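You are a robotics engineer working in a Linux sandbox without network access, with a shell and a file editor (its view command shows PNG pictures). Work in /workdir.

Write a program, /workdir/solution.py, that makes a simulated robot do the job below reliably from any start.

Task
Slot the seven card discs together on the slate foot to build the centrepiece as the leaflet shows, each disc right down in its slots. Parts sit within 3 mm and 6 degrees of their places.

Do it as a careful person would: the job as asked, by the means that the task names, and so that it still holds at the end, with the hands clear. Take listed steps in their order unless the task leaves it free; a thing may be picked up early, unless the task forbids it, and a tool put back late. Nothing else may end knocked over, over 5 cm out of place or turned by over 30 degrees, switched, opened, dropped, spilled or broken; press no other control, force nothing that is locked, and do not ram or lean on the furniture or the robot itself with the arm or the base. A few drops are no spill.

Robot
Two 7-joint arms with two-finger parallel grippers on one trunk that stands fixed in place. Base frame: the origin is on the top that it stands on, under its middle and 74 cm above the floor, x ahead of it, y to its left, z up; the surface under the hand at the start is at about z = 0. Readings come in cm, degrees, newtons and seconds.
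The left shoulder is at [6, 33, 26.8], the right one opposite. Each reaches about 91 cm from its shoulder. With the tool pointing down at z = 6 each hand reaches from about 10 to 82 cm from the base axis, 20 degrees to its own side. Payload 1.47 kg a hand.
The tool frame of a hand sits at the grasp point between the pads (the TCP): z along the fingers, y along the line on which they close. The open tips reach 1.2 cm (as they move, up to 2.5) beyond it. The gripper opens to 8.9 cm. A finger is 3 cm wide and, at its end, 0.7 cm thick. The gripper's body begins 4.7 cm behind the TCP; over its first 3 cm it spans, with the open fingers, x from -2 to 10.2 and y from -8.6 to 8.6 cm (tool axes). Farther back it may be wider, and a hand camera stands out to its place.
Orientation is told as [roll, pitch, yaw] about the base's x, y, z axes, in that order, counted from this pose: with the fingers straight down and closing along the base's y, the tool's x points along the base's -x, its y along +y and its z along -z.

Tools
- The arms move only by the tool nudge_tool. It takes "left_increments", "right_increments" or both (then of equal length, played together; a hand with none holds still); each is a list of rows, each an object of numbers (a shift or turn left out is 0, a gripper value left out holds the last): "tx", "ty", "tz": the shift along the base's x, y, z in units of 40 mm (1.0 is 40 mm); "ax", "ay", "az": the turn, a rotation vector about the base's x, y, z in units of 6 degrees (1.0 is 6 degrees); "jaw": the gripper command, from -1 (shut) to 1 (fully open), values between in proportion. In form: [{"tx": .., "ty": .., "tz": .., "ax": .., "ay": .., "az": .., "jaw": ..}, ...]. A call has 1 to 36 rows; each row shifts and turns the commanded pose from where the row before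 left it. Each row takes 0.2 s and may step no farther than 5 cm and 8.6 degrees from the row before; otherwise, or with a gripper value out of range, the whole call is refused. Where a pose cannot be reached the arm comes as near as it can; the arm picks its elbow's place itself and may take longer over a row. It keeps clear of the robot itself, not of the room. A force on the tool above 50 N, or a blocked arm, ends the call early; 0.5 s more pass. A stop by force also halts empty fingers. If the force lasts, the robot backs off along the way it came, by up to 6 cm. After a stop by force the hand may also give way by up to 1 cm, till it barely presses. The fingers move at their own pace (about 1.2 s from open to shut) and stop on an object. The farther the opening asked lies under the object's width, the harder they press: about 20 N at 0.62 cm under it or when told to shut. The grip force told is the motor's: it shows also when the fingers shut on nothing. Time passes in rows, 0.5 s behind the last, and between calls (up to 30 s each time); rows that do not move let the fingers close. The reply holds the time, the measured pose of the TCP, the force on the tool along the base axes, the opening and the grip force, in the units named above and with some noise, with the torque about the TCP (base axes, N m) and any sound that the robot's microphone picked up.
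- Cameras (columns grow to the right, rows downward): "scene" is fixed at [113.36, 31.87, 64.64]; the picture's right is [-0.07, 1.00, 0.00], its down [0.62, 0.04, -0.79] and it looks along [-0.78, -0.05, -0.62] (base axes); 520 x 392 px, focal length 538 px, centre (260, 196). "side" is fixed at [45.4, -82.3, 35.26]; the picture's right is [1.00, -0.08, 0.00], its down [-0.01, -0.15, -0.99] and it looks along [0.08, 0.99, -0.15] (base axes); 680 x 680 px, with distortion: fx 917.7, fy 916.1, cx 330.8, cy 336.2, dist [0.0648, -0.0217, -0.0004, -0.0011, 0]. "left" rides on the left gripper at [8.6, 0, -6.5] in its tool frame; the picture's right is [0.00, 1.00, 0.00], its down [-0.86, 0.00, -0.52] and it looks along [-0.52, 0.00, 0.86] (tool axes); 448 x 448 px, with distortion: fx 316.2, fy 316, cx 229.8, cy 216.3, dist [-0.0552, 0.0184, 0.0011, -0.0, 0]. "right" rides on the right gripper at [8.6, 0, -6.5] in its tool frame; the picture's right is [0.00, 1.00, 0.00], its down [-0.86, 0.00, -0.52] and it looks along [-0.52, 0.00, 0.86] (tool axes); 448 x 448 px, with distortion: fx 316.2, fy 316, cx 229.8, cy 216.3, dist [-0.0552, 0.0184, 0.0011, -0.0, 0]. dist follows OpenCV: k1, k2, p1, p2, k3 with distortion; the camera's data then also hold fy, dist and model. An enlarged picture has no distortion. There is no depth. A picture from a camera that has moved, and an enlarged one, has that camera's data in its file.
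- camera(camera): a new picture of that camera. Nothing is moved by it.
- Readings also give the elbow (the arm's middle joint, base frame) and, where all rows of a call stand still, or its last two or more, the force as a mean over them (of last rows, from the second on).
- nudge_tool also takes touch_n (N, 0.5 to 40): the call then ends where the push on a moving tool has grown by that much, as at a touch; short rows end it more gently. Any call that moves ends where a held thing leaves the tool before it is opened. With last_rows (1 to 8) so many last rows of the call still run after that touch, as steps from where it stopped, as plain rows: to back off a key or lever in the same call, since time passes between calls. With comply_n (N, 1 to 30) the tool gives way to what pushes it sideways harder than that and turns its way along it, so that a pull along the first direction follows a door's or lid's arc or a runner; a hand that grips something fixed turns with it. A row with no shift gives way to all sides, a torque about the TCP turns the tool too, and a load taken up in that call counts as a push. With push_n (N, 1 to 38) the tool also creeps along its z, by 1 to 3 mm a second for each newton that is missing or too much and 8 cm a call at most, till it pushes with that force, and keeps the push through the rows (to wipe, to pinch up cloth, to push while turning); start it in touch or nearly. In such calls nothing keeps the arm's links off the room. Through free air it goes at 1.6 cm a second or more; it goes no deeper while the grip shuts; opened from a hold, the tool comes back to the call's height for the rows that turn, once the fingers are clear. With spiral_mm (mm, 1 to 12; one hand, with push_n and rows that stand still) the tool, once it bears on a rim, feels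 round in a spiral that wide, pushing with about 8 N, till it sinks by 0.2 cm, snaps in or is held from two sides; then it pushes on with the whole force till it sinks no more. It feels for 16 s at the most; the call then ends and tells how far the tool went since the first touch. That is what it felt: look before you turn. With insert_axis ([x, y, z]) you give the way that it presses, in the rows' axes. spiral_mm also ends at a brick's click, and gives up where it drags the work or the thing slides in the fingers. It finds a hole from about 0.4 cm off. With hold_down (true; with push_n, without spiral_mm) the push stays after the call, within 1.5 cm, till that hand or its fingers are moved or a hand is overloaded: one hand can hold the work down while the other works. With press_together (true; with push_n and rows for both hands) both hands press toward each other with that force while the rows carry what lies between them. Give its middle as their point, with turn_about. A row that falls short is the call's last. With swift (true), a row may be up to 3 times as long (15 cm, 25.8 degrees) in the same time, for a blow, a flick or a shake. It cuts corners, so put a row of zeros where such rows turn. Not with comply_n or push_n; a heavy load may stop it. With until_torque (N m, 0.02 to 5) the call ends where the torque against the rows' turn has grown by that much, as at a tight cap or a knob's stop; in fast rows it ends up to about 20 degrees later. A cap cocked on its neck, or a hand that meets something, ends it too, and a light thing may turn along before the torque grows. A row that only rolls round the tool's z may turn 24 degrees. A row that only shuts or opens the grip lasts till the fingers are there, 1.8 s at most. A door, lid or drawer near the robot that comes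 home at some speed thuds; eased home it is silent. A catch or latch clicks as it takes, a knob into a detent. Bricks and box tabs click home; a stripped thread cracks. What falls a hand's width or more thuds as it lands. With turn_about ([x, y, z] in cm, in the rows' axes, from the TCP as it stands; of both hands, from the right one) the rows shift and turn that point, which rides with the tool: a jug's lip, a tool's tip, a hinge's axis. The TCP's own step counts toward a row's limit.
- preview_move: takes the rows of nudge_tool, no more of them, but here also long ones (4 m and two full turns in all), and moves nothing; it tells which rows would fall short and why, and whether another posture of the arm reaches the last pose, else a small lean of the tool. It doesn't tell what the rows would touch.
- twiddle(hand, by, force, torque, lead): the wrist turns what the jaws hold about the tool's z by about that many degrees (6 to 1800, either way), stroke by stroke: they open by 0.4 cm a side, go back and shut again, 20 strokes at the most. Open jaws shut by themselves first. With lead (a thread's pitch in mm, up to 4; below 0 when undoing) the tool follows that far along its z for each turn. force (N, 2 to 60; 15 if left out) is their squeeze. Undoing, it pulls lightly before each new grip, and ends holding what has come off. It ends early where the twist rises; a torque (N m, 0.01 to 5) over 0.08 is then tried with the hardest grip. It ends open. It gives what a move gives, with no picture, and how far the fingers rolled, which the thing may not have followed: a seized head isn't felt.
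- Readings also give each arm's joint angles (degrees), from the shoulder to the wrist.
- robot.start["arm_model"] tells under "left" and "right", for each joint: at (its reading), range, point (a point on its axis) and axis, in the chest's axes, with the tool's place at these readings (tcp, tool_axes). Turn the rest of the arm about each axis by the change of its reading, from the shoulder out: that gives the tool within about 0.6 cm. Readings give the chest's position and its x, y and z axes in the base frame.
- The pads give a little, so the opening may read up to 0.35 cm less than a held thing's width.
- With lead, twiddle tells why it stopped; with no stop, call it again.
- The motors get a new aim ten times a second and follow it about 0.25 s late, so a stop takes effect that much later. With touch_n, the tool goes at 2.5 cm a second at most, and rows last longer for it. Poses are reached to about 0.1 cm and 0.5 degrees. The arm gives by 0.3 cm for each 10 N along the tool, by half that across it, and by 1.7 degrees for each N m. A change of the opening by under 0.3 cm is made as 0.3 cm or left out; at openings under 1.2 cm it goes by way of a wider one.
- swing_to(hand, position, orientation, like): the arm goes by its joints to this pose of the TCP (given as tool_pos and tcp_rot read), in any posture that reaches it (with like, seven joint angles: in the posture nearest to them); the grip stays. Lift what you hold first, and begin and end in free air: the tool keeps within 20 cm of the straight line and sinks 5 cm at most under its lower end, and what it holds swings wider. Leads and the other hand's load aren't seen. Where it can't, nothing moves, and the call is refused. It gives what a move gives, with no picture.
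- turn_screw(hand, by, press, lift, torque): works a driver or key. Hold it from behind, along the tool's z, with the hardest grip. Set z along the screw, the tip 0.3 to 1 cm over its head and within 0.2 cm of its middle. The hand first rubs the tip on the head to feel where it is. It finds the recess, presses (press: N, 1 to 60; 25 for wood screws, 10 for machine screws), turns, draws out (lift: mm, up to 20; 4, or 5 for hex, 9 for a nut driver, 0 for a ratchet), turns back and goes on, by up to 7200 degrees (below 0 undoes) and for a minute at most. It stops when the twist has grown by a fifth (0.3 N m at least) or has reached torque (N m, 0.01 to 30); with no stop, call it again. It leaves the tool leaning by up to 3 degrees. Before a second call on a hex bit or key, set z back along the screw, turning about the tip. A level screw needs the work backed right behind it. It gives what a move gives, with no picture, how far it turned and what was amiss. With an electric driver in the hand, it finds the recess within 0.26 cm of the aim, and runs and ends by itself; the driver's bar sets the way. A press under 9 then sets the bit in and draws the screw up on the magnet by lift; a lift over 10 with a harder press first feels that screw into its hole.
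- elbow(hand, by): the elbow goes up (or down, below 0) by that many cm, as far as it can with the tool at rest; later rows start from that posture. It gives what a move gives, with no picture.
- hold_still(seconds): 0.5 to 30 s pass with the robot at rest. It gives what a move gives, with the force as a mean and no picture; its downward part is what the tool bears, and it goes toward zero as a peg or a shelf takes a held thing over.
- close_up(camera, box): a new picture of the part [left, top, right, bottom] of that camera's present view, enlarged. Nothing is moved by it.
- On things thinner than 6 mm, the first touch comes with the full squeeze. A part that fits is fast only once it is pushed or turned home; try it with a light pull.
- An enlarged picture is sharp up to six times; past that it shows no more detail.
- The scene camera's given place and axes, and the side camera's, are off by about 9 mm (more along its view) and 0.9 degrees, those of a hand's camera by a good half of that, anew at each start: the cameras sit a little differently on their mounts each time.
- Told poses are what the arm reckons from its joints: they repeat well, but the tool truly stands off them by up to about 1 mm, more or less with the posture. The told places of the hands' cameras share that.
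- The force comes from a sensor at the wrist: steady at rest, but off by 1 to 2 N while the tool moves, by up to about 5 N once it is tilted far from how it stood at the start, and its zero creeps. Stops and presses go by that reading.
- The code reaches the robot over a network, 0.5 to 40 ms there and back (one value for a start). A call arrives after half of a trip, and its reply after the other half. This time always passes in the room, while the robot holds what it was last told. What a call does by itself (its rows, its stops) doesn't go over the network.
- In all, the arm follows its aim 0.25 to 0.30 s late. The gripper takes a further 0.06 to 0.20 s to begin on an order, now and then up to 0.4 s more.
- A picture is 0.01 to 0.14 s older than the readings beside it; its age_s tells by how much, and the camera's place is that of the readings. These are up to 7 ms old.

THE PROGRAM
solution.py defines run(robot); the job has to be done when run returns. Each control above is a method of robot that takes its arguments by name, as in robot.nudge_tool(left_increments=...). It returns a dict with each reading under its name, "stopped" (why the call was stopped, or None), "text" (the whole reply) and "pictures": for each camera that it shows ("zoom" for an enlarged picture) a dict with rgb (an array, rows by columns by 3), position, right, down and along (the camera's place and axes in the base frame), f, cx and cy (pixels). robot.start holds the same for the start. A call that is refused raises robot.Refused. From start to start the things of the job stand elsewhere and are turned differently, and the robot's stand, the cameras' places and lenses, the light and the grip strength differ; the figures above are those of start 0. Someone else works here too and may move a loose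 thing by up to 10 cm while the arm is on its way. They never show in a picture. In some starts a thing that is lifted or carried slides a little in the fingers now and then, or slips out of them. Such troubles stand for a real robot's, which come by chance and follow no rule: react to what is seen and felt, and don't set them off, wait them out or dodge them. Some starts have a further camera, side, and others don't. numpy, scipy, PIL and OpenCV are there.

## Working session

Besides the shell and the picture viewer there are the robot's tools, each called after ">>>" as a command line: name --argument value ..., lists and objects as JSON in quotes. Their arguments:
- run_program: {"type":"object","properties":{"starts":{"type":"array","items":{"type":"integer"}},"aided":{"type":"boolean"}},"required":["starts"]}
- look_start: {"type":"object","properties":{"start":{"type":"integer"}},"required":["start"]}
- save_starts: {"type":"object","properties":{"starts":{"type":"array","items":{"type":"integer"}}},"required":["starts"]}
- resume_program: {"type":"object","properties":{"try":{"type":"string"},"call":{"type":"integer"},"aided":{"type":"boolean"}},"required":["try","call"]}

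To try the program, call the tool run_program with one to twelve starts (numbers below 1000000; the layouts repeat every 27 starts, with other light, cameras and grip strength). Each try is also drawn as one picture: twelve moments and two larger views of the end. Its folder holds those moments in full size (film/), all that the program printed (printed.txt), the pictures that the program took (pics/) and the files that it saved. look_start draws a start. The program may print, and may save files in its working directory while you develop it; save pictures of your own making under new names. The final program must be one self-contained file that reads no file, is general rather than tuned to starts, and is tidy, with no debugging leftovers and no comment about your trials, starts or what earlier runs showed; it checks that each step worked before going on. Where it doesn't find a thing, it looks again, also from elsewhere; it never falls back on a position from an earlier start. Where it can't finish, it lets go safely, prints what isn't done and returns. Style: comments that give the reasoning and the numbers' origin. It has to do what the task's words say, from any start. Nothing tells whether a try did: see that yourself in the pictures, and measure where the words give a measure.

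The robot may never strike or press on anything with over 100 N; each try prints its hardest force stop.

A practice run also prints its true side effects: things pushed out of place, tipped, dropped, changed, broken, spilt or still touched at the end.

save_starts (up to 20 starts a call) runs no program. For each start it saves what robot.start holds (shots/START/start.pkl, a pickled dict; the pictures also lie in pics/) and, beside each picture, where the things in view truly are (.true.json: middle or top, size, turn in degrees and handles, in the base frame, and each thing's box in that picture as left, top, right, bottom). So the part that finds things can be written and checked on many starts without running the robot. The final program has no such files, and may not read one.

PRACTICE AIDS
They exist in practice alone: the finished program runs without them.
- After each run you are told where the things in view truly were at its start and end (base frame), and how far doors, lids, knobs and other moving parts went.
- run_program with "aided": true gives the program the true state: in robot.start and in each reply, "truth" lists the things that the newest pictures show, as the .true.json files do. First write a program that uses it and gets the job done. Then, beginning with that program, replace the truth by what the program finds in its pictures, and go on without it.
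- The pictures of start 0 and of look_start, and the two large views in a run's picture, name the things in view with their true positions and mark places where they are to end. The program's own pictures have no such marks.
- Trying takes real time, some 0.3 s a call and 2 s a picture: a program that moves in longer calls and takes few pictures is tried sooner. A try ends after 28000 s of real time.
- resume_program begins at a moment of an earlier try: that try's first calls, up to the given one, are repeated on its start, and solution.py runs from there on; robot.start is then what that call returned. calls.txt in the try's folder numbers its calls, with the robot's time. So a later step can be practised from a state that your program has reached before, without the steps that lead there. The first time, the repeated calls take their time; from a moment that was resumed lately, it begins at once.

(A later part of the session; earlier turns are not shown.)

```bash
cd /workdir; cat src/d_fit.py src/e_plan.py
```

```text
# ---------------------------------------------------------------- fitting shapes to pictures

class View:
    """A picture, freed of lens distortion, with its camera (x right, y down, z along the view)."""

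    def __init__(self, picture):
        self.f, self.centre = picture["f"], np.array([picture["cx"], picture["cy"]])
        self.rgb = np.ascontiguousarray(picture["rgb"], np.uint8)
        if "dist" in picture:
            lens = [np.array([[self.f, 0, self.centre[0] - 0.5], [0, fy, self.centre[1] - 0.5], [0, 0, 1]])
                    for fy in (picture["fy"], self.f)]
            self.rgb = cv2.undistort(self.rgb, lens[0], np.array(picture["dist"], float), None, lens[1])
        self.size = np.array(self.rgb.shape[1::-1])
        self.camera = np.eye(4)
        self.camera[:3, :3] = Rotation.from_matrix(np.c_[picture["right"], picture["down"], picture["along"]]).as_matrix()
        self.camera[:3, 3] = picture["position"]
        self.in_front = []          # (plate, pose) of things that only hide others, like the fingers
        # The square root evens out edges in shadow and in light.
        self.smooth = cv2.GaussianBlur(16 * np.sqrt(self.rgb.astype(np.float32) + 12), (0, 0), 0.9)
        self.slopes = [cv2.Sobel(self.smooth, cv2.CV_32F, dx, 1 - dx, scale=1 / 8) for dx in (1, 0)]
        self.steepness = np.sqrt(np.sum(self.slopes[0] ** 2 + self.slopes[1] ** 2, 2)) + 1e-6
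        self.grain = max(0.4, float(np.median(self.steepness)))     # most pixels lie on no edge

    def project(self, points):
        q = carry(inv(self.camera), points)
        return self.centre - 0.5 + self.f * q[..., :2] / np.maximum(q[..., 2:], 1e-3)

    def rays(self, pixels):
        return unit(np.c_[(pixels + 0.5 - self.centre) / self.f, np.ones(len(pixels))] @ self.camera[:3, :3].T)

    def inside(self, pixels, margin=3):
        return np.all((pixels >= margin) & (pixels < self.size - 1 - margin), axis=-1)

    def shadow(self, points):
        """The mask of the pixels that a convex body with these corners covers."""
        mask = np.zeros(self.rgb.shape[:2], np.uint8)
        points = points[carry(inv(self.camera), points)[:, 2] > 1]
        if len(points):
            cv2.fillConvexPoly(mask, cv2.convexHull(np.rint(self.project(points)).astype(np.int32)), 1)
        return mask

    def blank(self, spheres, solids):
        """Note which pixels are open: those off the border that show no finger and none of the robot's spheres and solids."""
        self.open = np.pad(np.ones(self.size[::-1] - 2, np.uint8), 1)
        depths = carry(inv(self.camera), spheres[:, :3])[:, 2]
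        for pixel, depth, radius in zip(self.project(spheres[:, :3]), depths, spheres[:, 3]):
            if depth > radius + 1:
                cv2.circle(self.open, np.rint(pixel).astype(int), round(self.f * radius / depth), 0, -1)
        for points in [carry(T, plate.points) for plate, T in self.in_front] + [corners([solid]) for solid in solids]:
            self.open &= 1 - self.shadow(points)

    def pixels_per_cm(self, point):
        return self.f / np.linalg.norm(point - self.camera[:3, 3])

    def edges(self, plate, T, others=()):
        """Points of a plate's edges that show here (plate's frame), and their normals in the picture."""
        eye = self.camera[:3, 3]
        index = np.flatnonzero(plate.showing(carry(inv(T), eye)))
        index = index[self.inside(self.project(carry(T, plate.points[index])))]
        for other, where in [(plate, T), *others, *self.in_front]:
            index = index[~other.hides(carry(inv(where), eye), carry(inv(where) @ T, plate.points[index]))]
        points = plate.points[index]
        along = self.project(carry(T, points + 0.01 * plate.directions[index])) - self.project(carry(T, points))
        # An edge that points at the camera shrinks to nothing and has no normal.
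        long_enough = np.linalg.norm(along, axis=1) > 0.002 * self.pixels_per_cm(T[:3, 3])
        return points[long_enough], unit(along[long_enough])[:, ::-1] * [1, -1]

    def certainty(self, steepness):
        """0 for a change of colour that grain could make, rising to 1 for a clear edge."""
        return np.clip((steepness - 1.6 * self.grain) / (2 + 2 * self.grain), 0, 1)

    def nearest_edge(self, pixels, normals, reach):
        """Distance along each normal to the likeliest edge, and that edge's certainty."""
        if not len(pixels):
            return np.zeros(0), np.zeros(0)
        grid = (pixels[:, None, None] + np.arange(-reach - 2, reach + 3)[:, None, None] * normals[:, None, None]
                + np.arange(-1, 2)[:, None] * (normals[:, ::-1] * [1, -1])[:, None, None]).astype(np.float32)
        colours = cv2.remap(self.smooth, grid.reshape(len(pixels), -1, 2), None, cv2.INTER_LINEAR,
                            borderMode=cv2.BORDER_REPLICATE).reshape(*grid.shape[:3], 3).mean(2)
        g = np.linalg.norm(colours[:, 2:] - colours[:, :-2], axis=2) / 2
        before, here, after = g[:, :-2], g[:, 1:-1], g[:, 2:]
        offsets = np.arange(-reach, reach + 1) + 0.5 * (before - after) / np.minimum(before - 2 * here + after, -1e-6)
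        weight = np.where((here >= before) & (here > after), self.certainty(here), 0)
        best = np.argmax(weight * np.exp(-1.5 * np.minimum(np.abs(offsets) / reach, 3) ** 2), axis=1)
        rows = np.arange(len(pixels))
        return np.where(weight[rows, best] > 0, offsets[rows, best], 0), weight[rows, best]

    def edge_maps(self, tolerance):
        """For eight directions, how much of such an edge lies within so many pixels."""
        size = 2 * int(tolerance / 2) + 1
        maps = []
        for a in np.arange(8) * math.pi / 8:
            g = np.linalg.norm(self.slopes[0] * math.cos(a) + self.slopes[1] * math.sin(a), axis=2)
            g = cv2.dilate(cv2.blur(self.certainty(g) * (g / self.steepness) ** 8, (3, 3)), np.ones((size, size)))
            maps.append(cv2.GaussianBlur(g, (0, 0), max(0.5, tolerance / 2)))
        return np.array(maps)


class Fit:
    """Lays a model on pictures.

    layout(x) gives the model as a list of (plate, pose) for parameters x that are within about
    `spread` of zero.  `others` only hide parts of it.  cameras(x), if given, moves the views too.
    """

    def __init__(self, views, layout, spread, others=(), cameras=None):
        self.views, self.layout, self.others, self.cameras = views, layout, list(others), cameras
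        self.spread = np.array(spread, float)
        self.x = np.zeros(len(spread))

    def parts(self, x):
        if self.cameras:
            for view, camera in zip(self.views, self.cameras(x)):
                view.camera = camera
        return self.layout(x)

    def linearise(self):
        """The model's edge points in all views, and how their pixels move with the parameters."""
        parts = self.parts(self.x)
        groups = [(k, i, *view.edges(plate, T, parts[:i] + parts[i + 1:] + self.others))
                  for k, view in enumerate(self.views) for i, (plate, T) in enumerate(parts)]

        def pixels(x):
            poses = [T for _, T in self.parts(x)]
            return np.vstack([self.views[k].project(carry(poses[i], points)) for k, i, points, _ in groups])

        moved = np.stack([pixels(self.x + d) for d in np.diag(self.spread / 1000)], axis=-1)
        self.pixels = pixels(self.x)
        self.slope = (moved - self.pixels[..., None]) * 1000
        self.points, self.normals = (np.vstack([g[j] for g in groups]) for j in (2, 3))
        self.view_of, self.part_of = (np.concatenate([np.full(len(g[2]), g[j]) for g in groups]) for j in (0, 1))
        self.across = np.einsum("ni,nij->nj", self.normals, self.slope)

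    def search(self, share=1.0, beam=12):
        """Try the whole range of the parameters, coarse to fine, keeping the best few at each scale."""
        self.linearise()
        if len(self.pixels) < 10:
            return self
        some = slice(None, None, 1 + len(self.pixels) // 400)
        pixels, slope, view_of = self.pixels[some], self.slope[some] * share, self.view_of[some]
        direction = np.rint(np.arctan2(*self.normals[some].T[::-1]) * 8 / math.pi).astype(int) % 8
        # Step along the combinations of parameters that move the edges independently, each by a like number of pixels.
        _, gain, axes = np.linalg.svd(self.across * share / math.sqrt(len(self.across)), full_matrices=False)
        gain, reach = np.maximum(gain, 1e-6), np.abs(axes).sum(1)
        step = 1.5
        while np.prod(2 * np.rint(gain * reach / step) + 1) > 30000:
            step *= 2
        tries, counts = np.zeros((1, len(self.x))), np.rint(gain * reach / step)
        while step > 1:
            around = np.array(list(itertools.product(*(np.arange(-c, c + 1) for c in counts)))) * step / gain @ axes
            tries = np.unique((tries[:, None] + around).reshape(-1, len(self.x)).round(6), axis=0)
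            tries = tries[np.abs(tries).max(1) <= max(1.15, np.abs(tries).max(1).min())]
            score = np.zeros(len(tries))
            for k, view in enumerate(self.views):
                own, maps = view_of == k, view.edge_maps(1.3 * step)
                for rows in np.array_split(np.arange(len(tries)), 1 + len(tries) // 2000):
                    at = np.clip(pixels[own] + np.moveaxis(slope[own] @ tries[rows].T, -1, 0) + 0.5, 0, view.size - 1).astype(int)
                    score[rows] += maps[direction[own], at[..., 1], at[..., 0]].sum(1)
            tries = tries[np.argsort(-score)[:beam]]
            step /= 2
            counts = np.minimum(np.rint(gain * reach / step), 1)
        self.x = self.x + tries[0] * share * self.spread
        return self

    def match(self, reach):
        self.linearise()
        self.offsets, self.weights = np.zeros((2, len(self.pixels)))
        for k, view in enumerate(self.views):
            own = self.view_of == k
            self.offsets[own], self.weights[own] = view.nearest_edge(self.pixels[own], self.normals[own], reach)
        self.hits = (self.weights > 0.1) & (np.abs(self.offsets) < 1.3)

    def refine(self, reaches=(5, 4, 3, 2, 2)):
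        """Robust least squares on the distances to the nearest edges."""
        for reach in reaches:
            self.match(reach)
            step = np.zeros(len(self.x))
            for _ in range(6):
                # Far misses belong to other edges and count for little.
                w = self.weights / (1 + ((self.across @ step - self.offsets) / (reach / 2.5)) ** 2) ** 2
                normal = (self.across.T * w) @ self.across + np.eye(len(step))
                step = np.linalg.solve(normal, (self.across.T * w) @ self.offsets - self.x / self.spread)
            self.x = self.x + step * self.spread
        self.match(2)
        return self

    def support(self, part=None, view=None):
        """The share of the showing edge points that lie on an edge of the picture."""
        own = (self.part_of == part if part is not None else True) & (self.view_of == view if view is not None else True)
        own = np.broadcast_to(own, self.weights.shape)
        return np.sum(self.hits & own) / max(own.sum(), 20)

    def least_support(self):
        return min(self.support(view=k) for k in range(len(self.views)))

    def slot_support(self):
        """The same for the slots of a disc; it is low if few of them show."""
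        slots = np.hypot(*self.points[:, ::2].T) < RADIUS - 0.08
        return np.sum(self.hits[slots]) / (np.sum(slots) + 6)

    def tally(self):
        """Edge points that are in the pictures, less those that are not: it tells one outline from another."""
        return 2 * self.hits.sum() - len(self.hits)


# ---------------------------------------------------------------- ways through free air

def room(poses, spheres, solids):
    """The least gap to the table and the solids of spheres that ride through the poses."""
    centres = np.array([carry(T, spheres[:, :3]) for T in poses])
    return np.min(np.minimum(centres[..., 2], distance(centres, solids)) - spheres[:, 3])


def above(T, solids):
    """The lowest pose over T from which a hand with a disc can swing away."""
    hand = np.array([*PALM_BALLS, LOAD_BALL])
    return next(far for far in (pose(z=rise) @ T for rise in itertools.count(3)) if room([far], hand, solids) > 2.8)


def glide(*poses):
    """Poses about 1 cm and 5 degrees apart along straight moves through the given ones."""
    found = []
    for a, b in zip(poses, poses[1:]):
        step = np.r_[b[:3, 3] - a[:3, 3], rotvec(b @ inv(a))]
        for share in np.linspace(0, 1, 2 + int(np.abs(step / (1, 1, 1, 5, 5, 5)).max())):
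            found.append(pose(*a[:3, 3]) @ twist(share * step) @ pose(*-a[:3, 3]) @ a)
    return found


def circles(spheres):
    """Points round the outlines of spheres as seen from above."""
    spheres = np.reshape(spheres, (-1, 1, 4))
    return np.reshape(spheres[..., :2] + spheres[..., 3:] * ring(1, 12)[:, ::2], (-1, 2))


def hull(points):
    return points[ConvexHull(points).vertices]


def outside(points, area):
    """How far points lie, as seen from above, beyond the sides of a convex area."""
    return (points[..., :2] @ area.equations[:, :2].T + area.equations[:, 2]).max(-1)


def shrunk(points, margin, inner):
    """The corners of the convex area round the points, drawn in by a margin; `inner` stays inside it."""
    return HalfspaceIntersection(ConvexHull(points).equations + (0, 0, margin), inner).intersections


# A hand swings to `far`, comes straight down to `near` and goes on to `work`.
Stroke = namedtuple("Stroke", "cost work near far at_work at_far", defaults=[np.inf] + 5 * [None])


class Planner:
    """Picks postures for one arm, and ways between them, that keep clear of all that is known."""

    def __init__(self, arm, solids, spheres, area, floor, comfort, failed):
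        self.arm, self.solids, self.spheres, self.area, self.floor = arm, solids, spheres, area, floor
        self.comfort = comfort      # a swing that passes closer than this to anything costs more
        self.failed = failed        # poses at which this hand's work has come to nothing
        self.top = corners(solids)[:, 2].max() if solids else 0.0

    def clearance(self, q, at_work=False):
        """Each posture's least gap to the table, the things, the other arm, the trunk and itself.

        A hand at work is left to a closer check against the table and the things.
        """
        arm = self.arm
        centres = arm.centres(q)
        own = (arm.link >= 2) & ~(at_work & (np.arange(len(arm.link)) == len(arm.link) - 1))
        points, radii = centres[:, own], arm.radii[own]
        gaps = points[..., 2] - self.floor * (arm.link[own] >= 4)
        low = points[..., 2] - radii < self.top + 6
        gaps[low] = np.minimum(gaps[low], distance(points[low], self.solids))
        gaps[:, at_work & (arm.link[own] == 7)] = np.inf
        apart = cdist(points.reshape(-1, 3), self.spheres[:, :3]) - self.spheres[:, 3]
        gaps = np.minimum(gaps, apart.min(1).reshape(gaps.shape))
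        far, near = arm.link >= 5, arm.link <= 2
        folded = np.linalg.norm(centres[:, far, None] - centres[:, None, near], axis=3) - arm.radii[near]
        return np.minimum((gaps - radii).min(1), (folded.min(2) - arm.radii[far]).min(1))

    def overhang(self, q):
        """How far each posture sticks out of the area that is known to be free of walls; below 0 if it stays inside."""
        return (outside(self.arm.centres(q), self.area) + self.arm.radii)[:, self.arm.link >= 2].max(1)

    def risk(self, q, at_work=False):
        # The robot stops of its own accord where these spheres come within about 1 cm of its other parts.
        gap, overhang = self.clearance(q, at_work), self.overhang(q)
        tight = np.maximum(5 - gap, 0) ** 2 / 2 + 20 * np.maximum(2.2 - gap, 0)
        return np.where((gap > 1) & (overhang < 0.5), tight + np.maximum(overhang + 3, 0) ** 2 / 2, np.inf)

    def posture(self, T, near=None, at_work=False):
        """The cost of the best posture for a pose of the tool, and that posture."""
        q = self.arm.postures(T)
        if not len(q):
            return np.inf, None
        cost = self.arm.strain(q)
        if near is not None:
            cost = cost + np.abs(q - near).max(1) / 8
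        # The least strained ones, and a sample of the rest in case those run into something.
        order = np.argsort(cost)
        some = np.r_[order[:4], order[4::1 + len(q) // 60]]
        cost = cost[some] + self.risk(q[some], at_work)
        return cost.min(), q[some[np.argmin(cost)]]

    def discredit(self, T):
        """What a pose costs for being like those that have failed."""
        return sum(25 * (np.linalg.norm(T - there) < 1.5) + 10 * (np.linalg.norm(T - there) < 8) for there in self.failed)

    def stroke(self, work, opening, solids, standoff=0.0):
        """The way down to a pose among the solids; its last stretch, `standoff` long, runs along the fingers."""
        near, hand = work @ pose(z=-standoff), hand_balls(opening)
        path = [work, work @ pose(z=-standoff / 2)] + [pose(z=rise) @ near for rise in (0, 1.5, 3, 5, 7, 10, 13)]
        # The parts' places are known to about a millimetre.
        gap = room(path, hand, solids)
        if gap < 0.12:
            return Stroke()
        far = above(near, self.solids)
        cost, at_work = self.posture(work, at_work=True)
        more, at_far = self.posture(far, near=at_work) if cost < np.inf else (np.inf, None)
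        if more < np.inf:
            more += self.risk(np.linspace(at_work, at_far, 6)[1:-1], at_work=True).max() / 2
        return Stroke(cost + more + 30 * max(0.5 - gap, 0) + self.discredit(work), work, near, far, at_work, at_far)

    def swing_cost(self, a, b, margin):
        """The cost of turning all joints evenly from a to b."""
        travel = np.abs(b - a).max()
        q = np.linspace(a, b, 3 + int(travel / 3))
        tool = self.arm.frames(q)[:, 7, :3, 3]
        # swing_to itself refuses to bow out by 20 cm or to sag by 5.
        bow = np.linalg.norm(tool - np.linspace(tool[0], tool[-1], len(q)), axis=1).max()
        if bow > 15 or tool[:, 2].min() < min(tool[0, 2], tool[-1, 2]) - 3.5:
            return np.inf
        gap, overhang = self.clearance(q), self.overhang(q)
        if gap.min() < margin or overhang.max() > max(overhang[0], 0) + 1:
            return np.inf
        return 1 + travel / 60 + np.sum(np.maximum(self.comfort - gap, 0) ** 2 + np.maximum(overhang + 3, 0) ** 2) / 10

    def stops(self, start, goal, shuffle):
        """Postures that a way may lead through: higher up, and more or less far out from the column."""
        found, column = [], self.arm.shoulder[:2]
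        for q, rise, pull in itertools.product((start, goal), (8, 20, 35), (0, 1)):
            T = self.arm.tool(q)
            out = T[:2, 3] - column
            found.append(self.posture(pose(*pull * (36 * unit(out) - out), rise) @ T, near=q)[1])
        found = [q for q in found if q is not None]
        ends = [start, goal] + found
        for _ in range(12 + shuffle):
            a, b = (ends[i] for i in RANDOM.integers(len(ends), size=2))
            found.append(a + (b - a) * RANDOM.uniform(0.3, 0.7) + RANDOM.normal(0, shuffle / 4, 7))
        return [q for q in found if np.all((q > self.arm.low + 3) & (q < self.arm.high - 3))]

    def way(self, start, goal, refused=()):
        """The postures to swing through, by a cheapest-first search that tests swings only when it must."""
        margin = min(2.0, self.clearance(np.array([start, goal])).min() - 0.3)
        for shuffle in (0, 40, 100):
            nodes = [start, goal] + self.stops(start, goal, shuffle)
            queue, reached = [(0.0, 0.0, True, [0])], set()
            while queue:
                _, cost, tested, path = heapq.heappop(queue)
                here = nodes[path[-1]]
                if path[-1] in reached or (len(path) == 2 and any(np.allclose(here, q, atol=2) for q in refused)):
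                    continue
                still = 0 if path[-1] == 1 else 1 + np.abs(goal - here).max() / 60
                if not tested:
                    cost += self.swing_cost(nodes[path[-2]], here, margin)
                    if cost < np.inf:
                        heapq.heappush(queue, (cost + still, cost, True, path))
                elif path[-1] == 1:
                    return [nodes[i] for i in path[1:]]
                else:
                    reached.add(path[-1])
                    for i in set(range(len(nodes))) - reached:
                        least = (2 - (i == 1)) + (np.abs(nodes[i] - here).max() + np.abs(goal - nodes[i]).max()) / 60
                        heapq.heappush(queue, (cost + least, cost, False, path + [i]))
        raise NoWay("no clear way for the arm")
```

```bash
cd /workdir; cat src/f_body.py
```

```text
# ---------------------------------------------------------------- moving and looking

GAP = 1.8                       # the jaws' opening round a disc's faces: room for 7 mm of error each side
RIM_GAP = 2 * RADIUS + 0.7      # and round its rim: little more, for the tips go forward as the jaws shut
WALL_MARGIN = 4.0               # a wall may stand right at the table's edge, which the pictures place to about 2
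# One finger as the hand's camera sees it (tool y, and z from its tip), a little too large; it hides things.
FINGER = Plate([(-0.05, 0.1), (-0.05, -7), (3.8, -7), (2.4, -3.4), (1.6, -3.2), (1.6, -1.1), (0.8, -1.1), (0.8, 0.1)],
               3.4, 2.0)


def other(hand):
    return HANDS[hand == HANDS[0]]


def fingers(tool, opening):
    return [(FINGER, tool @ pose(y=side * opening / 2, z=tip_reach(opening), yaw=side * 90)) for side in (-1, 1)]


class Hold:
    """A disc in a hand; `place` is its pose in the tool's frame."""

    def __init__(self, hand, disc, place):
        self.hand, self.disc, self.place = hand, disc, place
        self.by_rim = bool(abs(place[1, 1]) < 0.5)
        self.width, self.opening = (2 * RADIUS, RIM_GAP) if self.by_rim else (THICK, GAP)

    def spin(self):
        """Of a disc held by its faces: the turn about the tool's y from the fingers' direction to its top."""
        return math.degrees(math.atan2(self.place[0, 2], self.place[2, 2]))

    def squared(self):
        """The hold once the pads have pushed the disc to their middle and, if they meet its faces, flat."""
        x, _, z = self.place[:3, 3]
        if self.by_rim:
            return Hold(self.hand, self.disc, pose(y=-self.place[1, 3]) @ self.place)
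        return Hold(self.hand, self.disc, pose(x, 0, z, spin=self.spin()))


class Body:
    """The robot: its readings, its moves and its cameras."""

    def __init__(self, robot, things):
        self.robot, self.things, self.readings = robot, things, dict(robot.start)
        self.arms = {hand: Arm(robot.start["arm_model"][hand], robot.start["chest position"]) for hand in HANDS}
        self.lenses = {name: View(picture) for name, picture in robot.start["pictures"].items()}
        self.mounts = {hand: inv(self.tool(hand)) @ self.lenses[hand].camera for hand in HANDS}
        self.camera_errors = {}     # from a hand camera's told pose to its true one, once measured
        self.table_tints = {}       # for each camera, the table's tint in each whole picture
        self.floor = 0.0            # the hands stay above this while a thing's place is unknown
        self.load = None            # the hold on the disc that is being carried
        self.exits = {}             # for a hand that is at work, the pose to draw back to; None for straight up
        self.failed = []            # (hand, pose) of strokes and looks that came to nothing
        arms = np.vstack([self.spheres(hand) for hand in HANDS])
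        # No wall stands where the arms are, nor where their shoulders turn.
        self.free = hull(circles(np.vstack([arms, *((*arm.shoulder, 13) for arm in self.arms.values())])))
        self.table = circles([(*arm.shoulder, 5) for arm in self.arms.values()])       # points that span what is known of it
        # The trunk's socket and the arms' columns; and with them the columns' flanges.
        self.posts = [upright(0, 0, 5, 5)] + [upright(*arm.shoulder[:2], 5, 20) for arm in self.arms.values()]
        self.bases = self.posts + [upright(*arm.shoulder[:2], 6.3, 1.3) for arm in self.arms.values()]
        cameras = [(*lens.camera[:3, 3], 4) for lens in self.lenses.values()]
        self.fixtures = np.vstack([TRUNK_BALLS, *(ball for ball in cameras if cdist([ball[:3]], arms[:, :3]).min() > 13)])

    def call(self, control, **arguments):
        """Use a control; every reply is checked for a disc that is no longer in the fingers."""
        reply = getattr(self.robot, control)(**arguments)
        self.readings.update(reply)
        if self.load and not self.grips(self.load):
            load, self.load = self.load, None
            raise Astray(load.disc, (self.tool(load.hand) @ load.place)[:3, 3], "has slipped out of the fingers")
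        return reply

    def tool(self, hand):
        T = pose(*self.readings[hand + "_tool_pos"])
        T[:3, :3] = Rotation.from_euler("xyz", self.readings[hand + "_tcp_rot"], degrees=True).as_matrix()
        return T @ DOWN

    def joints(self, hand):
        return np.array(self.readings[hand + "_joint angles"], float)

    def opening(self, hand):
        return self.readings[hand + "_gripper_width"]

    def spheres(self, hand, last_link=7):
        arm = self.arms[hand]
        return np.c_[arm.centres(self.joints(hand))[0], arm.radii][arm.link <= last_link]

    def known(self):
        return [thing for thing in self.things if thing.T is not None]

    def solids(self, without=None):
        return [solid for thing in self.known() for solid in thing.solids(without=without)]

    def hindrances(self, without=None):
        """What the fingers have to miss; the robot stops them 2 short of its own posts."""
        return self.solids(without) + self.bases + grown(self.posts, 2.2)

    def plates(self, without=None):
        return [plate for thing in self.known() for plate in thing.plates(without)]

    def strays(self):
        return [plate for thing in self.known() if isinstance(thing, Stray) for plate in thing.plates()]

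    # The jaws

    def jaws(self, hand, opening):
        self.call("nudge_tool", **{hand + "_increments": [{"jaw": 2 * opening / FULL_OPENING - 1}]})
        self.arms[hand].cover(max(opening, GAP))

    def grips(self, hold):
        """Whether the fingers press on something of the disc's size."""
        least, most = (hold.width - 0.35, hold.width + 0.2) if hold.by_rim else (THICK / 2, 2 * THICK)
        return least < self.opening(hold.hand) < most and self.readings[hold.hand + "_grip_force"] > 2

    def pinch(self, hold):
        """Shut the jaws on a disc; edge to edge they are only asked for their least step, 0.3, under its width."""
        self.jaws(hold.hand, hold.width - 0.3 if hold.by_rim else 0)
        if not self.grips(hold):
            self.call("hold_still", seconds=0.5)        # the gripper now and then begins late
        if not self.grips(hold):
            print("   pinch", self.opening(hold.hand), self.readings[hold.hand + "_grip_force"])  #D
            self.jaws(hold.hand, hold.opening)
            raise Trouble(f"the fingers did not close on the {hold.disc.colour} disc")

    def let_go(self):
        load, self.load = self.load, None
        self.jaws(load.hand, load.opening)
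        return load

    # Straight moves, close to the work

    def move(self, hand, T, step=2.5, rest=0, **options):
        """Go straight to T; returns why the move was stopped, if it was."""
        here = self.tool(hand)
        shift, turning = T[:3, 3] - here[:3, 3], rotvec(T @ inv(here))
        count = max(1, math.ceil(np.linalg.norm(shift) / step), math.ceil(np.linalg.norm(turning) / 6))
        row = dict(zip(("tx", "ty", "tz", "ax", "ay", "az"), (np.r_[shift / 4, turning / 6] / count).tolist()))
        rows = [row] * count + [{"tx": 0.0}] * rest
        stopped = self.call("nudge_tool", **{hand + "_increments": rows}, **options)["stopped"]
        if stopped and "on something outside" in stopped:
            raise Bump(f"the {hand} arm was stopped on its way: {stopped}")
        return stopped

    def lift(self, hand, rise, **options):
        return self.move(hand, pose(z=rise) @ self.tool(hand), **options)

    def settle(self, hand, T, point):
        """Bring a point of the tool to where it is at T, as closely as the joints' friction lets it."""
        for _ in range(4):
            here = self.tool(hand)
            miss = carry(T, point) - carry(here, point)
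            askew = apart(T, here) > 0.4
            if np.linalg.norm(miss[:2]) < 0.05 and abs(miss[2]) < 0.12 and not askew:
                break
            # A joint that comes unstuck overshoots, so a small miss is only made up in part.
            self.move(hand, T if askew or np.linalg.norm(miss) > 0.2 else pose(*0.6 * miss) @ here, rest=2)
        return np.linalg.norm(carry(T, point) - carry(self.tool(hand), point))

    def reach(self, hand, T, point):
        """Go to T with a light touch, where nothing should be in the way."""
        if self.move(hand, T, touch_n=5):
            raise Trouble(f"the {hand} hand touched something on its way")
        if self.settle(hand, T, point) > 0.25:
            raise NoWay(f"the {hand} arm falls short")

    def exit(self, hand):
        return above(self.tool(hand), self.solids()) if self.exits[hand] is None else self.exits[hand]

    def withdraw(self):
        """Draw back any hand that is at work."""
        for hand in list(self.exits):
            far = self.exit(hand)
            if self.move(hand, far):        # a disc that has just been lost can end a move once more
                self.move(hand, far)
            del self.exits[hand]

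    # Swings, through free air

    def planner(self, hand, alone=False):
        """alone: as if the other arm, apart from its column, had already made room, unless it is at work."""
        # Nor does a wall stand where a hand is meant to work, or where the leaflet's reader would sit.
        spots = [(*carry(thing.T, (0, -80, 0)), 20) if isinstance(thing, Leaflet) else (*where[:3, 3], 14)
                 for thing in self.known() if not isinstance(thing, Stray) for where, _ in thing.solids()]
        table = shrunk(self.table, WALL_MARGIN, np.mean([arm.shoulder[:2] for arm in self.arms.values()], 0))
        area = ConvexHull(np.vstack([self.free, table, circles(spots)]))
        spheres = self.spheres(other(hand), 1 if alone and other(hand) not in self.exits else 7)
        if other(hand) in self.exits:
            back = (self.exit(other(hand)) - self.tool(other(hand)))[:3, 3]
            spheres = np.vstack([spheres, spheres[self.arms[other(hand)].link >= 4] + (*back, 0)])
        # A disc is carried low, so that it would not fall far; an empty hand keeps farther off.
        comfort = 3 if self.load and self.load.hand == hand else 5
        return Planner(self.arms[hand], self.solids(), np.vstack([self.fixtures, spheres]), area, self.floor, comfort,
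                       [there for used, there in self.failed if used == hand])

    def swing(self, hand, goal):
        """Go to a posture by a clear way; the way is planned anew wherever the arm did otherwise."""
        arm, refused, way = self.arms[hand], [], []
        for _ in range(14):
            way = way or self.planner(hand).way(self.joints(hand), goal, refused)
            q = way.pop(0)
            T = arm.tool(q)
            orientation = Rotation.from_matrix((T @ DOWN)[:3, :3]).as_euler("xyz", degrees=True)
            try:
                stopped = self.call("swing_to", hand=hand, position=T[:3, 3].tolist(),
                                    orientation=orientation.tolist(), like=q.tolist())["stopped"]
            except self.robot.Refused:
                refused, way = refused + [q], []
                if sum(np.array_equal(q, goal) for q in refused) > 2:
                    break
                continue
            if stopped and "left the tool" not in stopped:
                raise Bump(f"the {hand} arm was stopped on its way: {stopped}")
            if not way and not stopped:
                return
            if stopped or np.abs(self.joints(hand) - q).max() > 8:
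                way = []
        raise NoWay(f"the {hand} arm found no way")

    def make_room(self, hand, postures):
        """Move the other arm aside if it is close to any of these postures."""
        idle, arm = self.arms[other(hand)], self.arms[hand]
        used, radii = arm.centres(postures).reshape(-1, 3), np.tile(arm.radii, len(postures))
        movable = idle.link >= 2

        def crowding(q):
            gaps = (cdist(idle.centres(q)[0, movable], used) - radii).min(1) - idle.radii[movable]
            wanted = np.where(idle.link[movable] > 2, 10, 5)
            return np.max(np.maximum(wanted - gaps, 0) ** 2 / 2 + 20 * np.maximum(2.5 - gaps, 0))

        now = self.joints(other(hand))
        if crowding(now) < 3 or other(hand) in self.exits:
            return
        # Resting postures, with the hand high and pointing down.  While the upper arm stands about upright,
        # joints 1 and 3 can turn against each other, which swings the shoulder's bulge out of the way.
        rests = np.array([(idle.mirror * bearing - twisted, back, twisted, 85 - back, 0, 95, 0)
                          for bearing in range(-105, 106, 15) for back in (-5, -20) for twisted in range(-90, 91, 30)], float)
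        rests = rests[np.all((rests > idle.low + 10) & (rests < idle.high - 10), axis=1)]
        planner = self.planner(other(hand))
        costs = planner.risk(rests) + [crowding(q) + planner.overhang(np.linspace(now, q, 7)).max(initial=0) for q in rests]
        costs += np.abs(rests[:, 2]) / 45 + np.abs(rests - now)[:, :6].max(1) / 60
        for best in np.argsort(costs)[:4]:
            if costs[best] < crowding(now):
                with contextlib.suppress(NoWay):
                    return self.swing(other(hand), rests[best])

    def go(self, hand, posture, then=()):
        """Swing to a posture, with room for the postures that are to follow it."""
        self.make_room(hand, np.vstack([np.linspace(self.joints(hand), posture, 6), *then]))
        self.swing(hand, posture)

    def begin(self, hand, stroke, then=()):
        """Swing to the top of a stroke."""
        if stroke.cost == np.inf:
            raise NoWay(f"the {hand} hand cannot work there")
        self.go(hand, stroke.at_far, [stroke.at_work, *then])
        self.exits[hand] = None

    def visit(self, choices, near=None):
        """Go to the handiest of several (penalty, hand, pose); returns that hand."""
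        planners, options = {hand: self.planner(hand, alone=True) for hand in HANDS}, []
        for penalty, hand, T in sorted(choices, key=lambda choice: choice[0]):
            if len(options) >= 3 and penalty > options[2][0]:
                break
            cost, q = planners[hand].posture(T, self.joints(hand) if near is None else near)
            if cost < np.inf:
                options = sorted(options + [(penalty + cost + planners[hand].discredit(T), hand, q)], key=lambda option: option[0])
        for _, hand, q in options[:3]:
            try:
                self.go(hand, q)
                return hand
            except NoWay:
                pass
        raise NoWay("no hand can get to a place to look from")

    # Pictures

    def look(self, camera, points=None, still=False):
        """A picture of the present view, enlarged to just take in these points."""
        lens, box = self.lenses[camera], None
        if camera in HANDS:
            if not still:
                self.call("hold_still", seconds=0.5)        # the arm trails its aim, the picture the readings
            lens.camera = self.tool(camera) @ self.mounts[camera]
        if points is not None:
            pixels = lens.project(points)
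            low, high = np.clip([pixels.min(0) - 10, pixels.max(0) + 10], 0, lens.size)
            if np.all(high - low > 20) and np.all(high - low < 0.9 * lens.size):
                box = [*np.floor(low).astype(int).tolist(), *np.ceil(high).astype(int).tolist()]
        if box:
            view = View(self.call("close_up", camera=camera, box=box)["pictures"]["zoom"])
        else:
            view = View(self.call("camera", camera=camera)["pictures"][camera])
        if camera in HANDS:
            view.camera = view.camera @ self.camera_errors.get(camera, np.eye(4))
            view.in_front = fingers(self.tool(camera), self.opening(camera))
        standing = [self.spheres(hand, 4 if hand == camera else 7) for hand in HANDS]
        view.blank(np.vstack([TRUNK_BALLS, *standing]), grown(self.bases, 0.6))
        # Colours are judged against the table's, which only whole pictures show enough of.
        seen = self.table_tints.setdefault(camera, [])
        if not box:
            seen.append(table_tint(view))
        view.balance = np.median(seen or [table_tint(view)], 0)
        if not box:
            self.table = hull(np.vstack([self.table, table_spots(view)]))
        return view
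```

>>> run_program --starts '[9,11,14,21,22,17]' --aided true

```text
start 9: the program ran to its end; ended at 367 s after 267 calls; force stops 0; side effects: none; picture: runs/037_start9/film.png
truly, at the start (base frame, cm): slate foot middle [44.0, 27.2, 2.8], turned 32.0 degrees; slotted disc middle [39.1, 10.3, 4.2], turned 44.0 degrees; slotted disc middle [53.7, 42.0, 4.2], turned 31.0 degrees; slotted disc middle [35.3, 14.2, 4.2], turned 44.0 degrees; slotted disc middle [59.3, 32.5, 4.2], turned 31.0 degrees; slotted disc middle [43.0, 6.3, 4.2], turned 44.0 degrees; slotted disc middle [56.5, 37.2, 4.2], turned 31.0 degrees; slotted disc middle [31.5, 18.2, 4.2], turned 44.0 degrees; leaflet middle [35.4, 55.0, 13.3], turned 39.0 degrees; disc rack middle [37.3, 12.3, 0.8], turned 44.0 degrees; disc rack middle [56.6, 37.3, 0.8], turned 31.0 degrees
truly, at the end (base frame, cm): slate foot middle [44.0, 27.2, 2.8], turned 32.0 degrees; slotted disc middle [42.3, 26.1, 5.6], turned 122.0 degrees; slotted disc middle [45.7, 28.3, 5.6], turned -58.0 degrees; slotted disc middle [43.0, 28.9, 9.2], turned 33.0 degrees; slotted disc middle [45.1, 25.5, 9.2], turned 33.0 degrees; slotted disc middle [42.3, 26.1, 12.8], turned -58.0 degrees; slotted disc middle [45.7, 28.3, 12.8], turned -57.0 degrees; slotted disc middle [44.0, 27.2, 16.8], turned 33.0 degrees; disc rack middle [37.3, 12.3, 0.8], turned 44.0 degrees; disc rack middle [56.6, 37.3, 0.8], turned 31.0 degrees; leaflet middle [35.4, 55.0, 13.3], turned 39.0 degrees
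DONE 366.9
calls 267 cpu 39

start 11: the program ran to its end; ended at 446 s after 327 calls; force stops 0; side effects: none; picture: runs/037_start11/film.png
truly, at the start (base frame, cm): slate foot middle [52.6, 28.8, 2.8], turned 66.0 degrees; slotted disc middle [38.0, 16.8, 4.2], turned 23.0 degrees; slotted disc middle [62.4, 48.2, 4.2], turned 57.0 degrees; slotted disc middle [35.8, 21.9, 4.2], turned 23.0 degrees; slotted disc middle [71.7, 42.3, 4.2], turned 57.0 degrees; slotted disc middle [40.2, 11.8, 4.2], turned 23.0 degrees; slotted disc middle [67.0, 45.3, 4.2], turned 57.0 degrees; slotted disc middle [33.6, 26.9, 4.2], turned 23.0 degrees; leaflet middle [44.4, 57.1, 13.3], turned 33.0 degrees; disc rack middle [37.0, 19.4, 0.8], turned 23.0 degrees; disc rack middle [67.1, 45.4, 0.8], turned 57.0 degrees
truly, at the end (base frame, cm): slate foot middle [52.6, 28.7, 2.8], turned 66.0 degrees; slotted disc middle [51.9, 26.9, 5.6], turned -24.0 degrees; slotted disc middle [53.5, 30.6, 5.6], turned -24.0 degrees; slotted disc middle [50.8, 29.6, 9.2], turned 67.0 degrees; slotted disc middle [54.5, 28.0, 9.2], turned 67.0 degrees; slotted disc middle [53.4, 30.6, 12.8], turned -23.0 degrees; slotted disc middle [51.9, 26.9, 12.8], turned -23.0 degrees; slotted disc middle [52.7, 28.7, 16.8], turned -113.0 degrees; disc rack middle [67.0, 45.4, 0.8], turned 57.0 degrees; disc rack middle [37.0, 19.5, 0.8], turned 24.0 degrees; leaflet middle [44.4, 57.1, 13.3], turned 33.0 degrees
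Setback: a gold disc is not right down in its slots
DEV at call 275 375.7
DONE 445.9
calls 327 cpu 43

start 14: the program ran to its end; ended at 359 s after 257 calls; force stops 0; side effects: none; picture: runs/037_start14/film.png
truly, at the start (base frame, cm): slate foot middle [48.7, 31.5, 2.8], turned 25.0 degrees; slotted disc middle [40.8, 16.7, 4.2], turned 49.0 degrees; slotted disc middle [70.3, 42.5, 4.2], turned 43.0 degrees; slotted disc middle [36.6, 20.3, 4.2], turned 49.0 degrees; slotted disc middle [77.8, 34.4, 4.2], turned 43.0 degrees; slotted disc middle [44.9, 13.0, 4.2], turned 49.0 degrees; slotted disc middle [74.1, 38.5, 4.2], turned 43.0 degrees; slotted disc middle [32.5, 23.9, 4.2], turned 49.0 degrees; leaflet middle [31.2, 58.1, 13.3], turned 39.0 degrees; disc rack middle [38.8, 18.6, 0.8], turned 49.0 degrees
truly, at the end (base frame, cm): slate foot middle [48.7, 31.5, 2.8], turned 25.0 degrees; slotted disc middle [50.5, 32.3, 5.6], turned -65.0 degrees; slotted disc middle [46.9, 30.6, 5.6], turned -65.0 degrees; slotted disc middle [49.5, 29.6, 9.2], turned 25.0 degrees; slotted disc middle [47.9, 33.2, 9.2], turned 25.0 degrees; slotted disc middle [50.5, 32.2, 12.8], turned -65.0 degrees; slotted disc middle [46.9, 30.6, 12.8], turned -65.0 degrees; slotted disc middle [48.7, 31.4, 16.8], turned 25.0 degrees; disc rack middle [38.8, 18.5, 0.8], turned 49.0 degrees; disc rack middle [74.1, 38.6, 0.8], turned 43.0 degrees; leaflet middle [31.2, 58.1, 13.3], turned 39.0 degrees
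DONE 358.5
calls 257 cpu 43

start 21: the program ran to its end; ended at 379 s after 270 calls; force stops 0; side effects: none; picture: runs/037_start21/film.png
truly, at the start (base frame, cm): slate foot middle [41.4, 27.8, 2.8], turned 76.0 degrees; slotted disc middle [35.9, 10.0, 4.2], turned 68.0 degrees; slotted disc middle [53.6, 43.0, 4.2], turned 78.0 degrees; slotted disc middle [30.8, 12.1, 4.2], turned 68.0 degrees; slotted disc middle [64.4, 40.7, 4.2], turned 78.0 degrees; slotted disc middle [41.0, 7.9, 4.2], turned 68.0 degrees; slotted disc middle [59.0, 41.8, 4.2], turned 78.0 degrees; slotted disc middle [25.7, 14.2, 4.2], turned 68.0 degrees; leaflet middle [33.5, 54.0, 13.3], turned 49.0 degrees; disc rack middle [33.4, 11.2, 0.8], turned 68.0 degrees; disc rack middle [59.0, 42.0, 0.8], turned 78.0 degrees
truly, at the end (base frame, cm): slate foot middle [41.4, 27.8, 2.8], turned 76.0 degrees; slotted disc middle [40.9, 25.9, 5.6], turned -14.0 degrees; slotted disc middle [41.8, 29.8, 5.6], turned -14.0 degrees; slotted disc middle [39.4, 28.4, 9.2], turned 76.0 degrees; slotted disc middle [43.3, 27.4, 9.2], turned 76.0 degrees; slotted disc middle [40.9, 25.9, 12.8], turned -14.0 degrees; slotted disc middle [41.8, 29.8, 12.8], turned -14.0 degrees; slotted disc middle [41.3, 27.9, 16.8], turned 76.0 degrees; disc rack middle [59.0, 42.0, 0.8], turned 78.0 degrees; disc rack middle [33.4, 11.2, 0.8], turned 68.0 degrees; leaflet middle [33.5, 54.0, 13.3], turned 49.0 degrees
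DONE 379.2
calls 270 cpu 39

start 22: the program ran to its end; ended at 399 s after 288 calls; force stops 0; side effects: none; picture: runs/037_start22/film.png
truly, at the start (base frame, cm): slate foot middle [43.8, 30.3, 2.8], turned 50.0 degrees; slotted disc middle [31.0, 13.5, 4.2], turned 31.0 degrees; slotted disc middle [55.7, 49.7, 4.2], turned 11.0 degrees; slotted disc middle [28.1, 18.2, 4.2], turned 31.0 degrees; slotted disc middle [57.7, 38.8, 4.2], turned 11.0 degrees; slotted disc middle [33.9, 8.9, 4.2], turned 31.0 degrees; slotted disc middle [56.7, 44.3, 4.2], turned 11.0 degrees; slotted disc middle [25.2, 22.9, 4.2], turned 31.0 degrees; leaflet middle [29.3, 56.6, 13.3], turned 55.0 degrees; disc rack middle [56.8, 44.3, 0.8], turned 11.0 degrees; disc rack middle [29.7, 16.0, 0.8], turned 31.0 degrees
truly, at the end (base frame, cm): slate foot middle [43.8, 30.3, 2.8], turned 50.0 degrees; slotted disc middle [45.2, 31.8, 5.6], turned -40.0 degrees; slotted disc middle [42.6, 28.8, 5.6], turned -40.0 degrees; slotted disc middle [42.3, 31.6, 9.2], turned 50.0 degrees; slotted disc middle [45.4, 29.0, 9.2], turned 50.0 degrees; slotted disc middle [42.6, 28.8, 12.8], turned -40.0 degrees; slotted disc middle [45.1, 31.8, 12.8], turned -40.0 degrees; slotted disc middle [43.9, 30.3, 16.8], turned 50.0 degrees; disc rack middle [56.8, 44.3, 0.8], turned 11.0 degrees; disc rack middle [29.7, 15.9, 0.8], turned 32.0 degrees; leaflet middle [29.3, 56.6, 13.3], turned 55.0 degrees
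DONE 399.0
calls 288 cpu 43

start 17: the program ran to its end; ended at 374 s after 265 calls; force stops 0; side effects: none; picture: runs/037_start17/film.png
truly, at the start (base frame, cm): slate foot middle [17.6, 1.5, 2.8], turned 80.0 degrees; slotted disc middle [22.5, -17.0, 4.2], turned 121.0 degrees; slotted disc middle [8.2, 20.7, 4.2], turned 83.0 degrees; slotted disc middle [17.7, -19.8, 4.2], turned 121.0 degrees; slotted disc middle [19.1, 19.2, 4.2], turned 83.0 degrees; slotted disc middle [27.2, -14.2, 4.2], turned 121.0 degrees; slotted disc middle [13.6, 20.0, 4.2], turned 83.0 degrees; slotted disc middle [13.0, -22.6, 4.2], turned 121.0 degrees; window handle middle [49.4, 57.9, 28.7], turned to 0.0 degrees (shut 0.0, open 90.0); disc rack middle [13.6, 20.1, 0.8], turned 83.0 degrees
truly, at the end (base frame, cm): slate foot middle [17.6, 1.5, 2.8], turned 80.0 degrees; slotted disc middle [17.2, -0.5, 5.6], turned -10.0 degrees; slotted disc middle [17.9, 3.5, 5.6], turned 170.0 degrees; slotted disc middle [15.6, 1.8, 9.2], turned 80.0 degrees; slotted disc middle [19.6, 1.1, 9.2], turned 80.0 degrees; slotted disc middle [18.0, 3.4, 12.8], turned -11.0 degrees; slotted disc middle [17.3, -0.5, 12.8], turned -10.0 degrees; slotted disc middle [17.6, 1.5, 16.8], turned 80.0 degrees; window handle middle [49.4, 57.9, 28.7], turned to 0.0 degrees (shut 0.0, open 90.0); disc rack middle [20.0, -18.4, 0.8], turned 121.0 degrees; disc rack middle [13.6, 20.1, 0.8], turned 82.0 degrees
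truly, parts that move: window handle turns from 0 (shut) to 90 (open) degrees: 0 at the start, 0 to 0 on the way, 0 at the end; window sash turns from 0 (shut) to 80 (open) degrees: 0 at the start, 0 to 0 on the way, 0 at the end
DONE 374.4
calls 265 cpu 40
```

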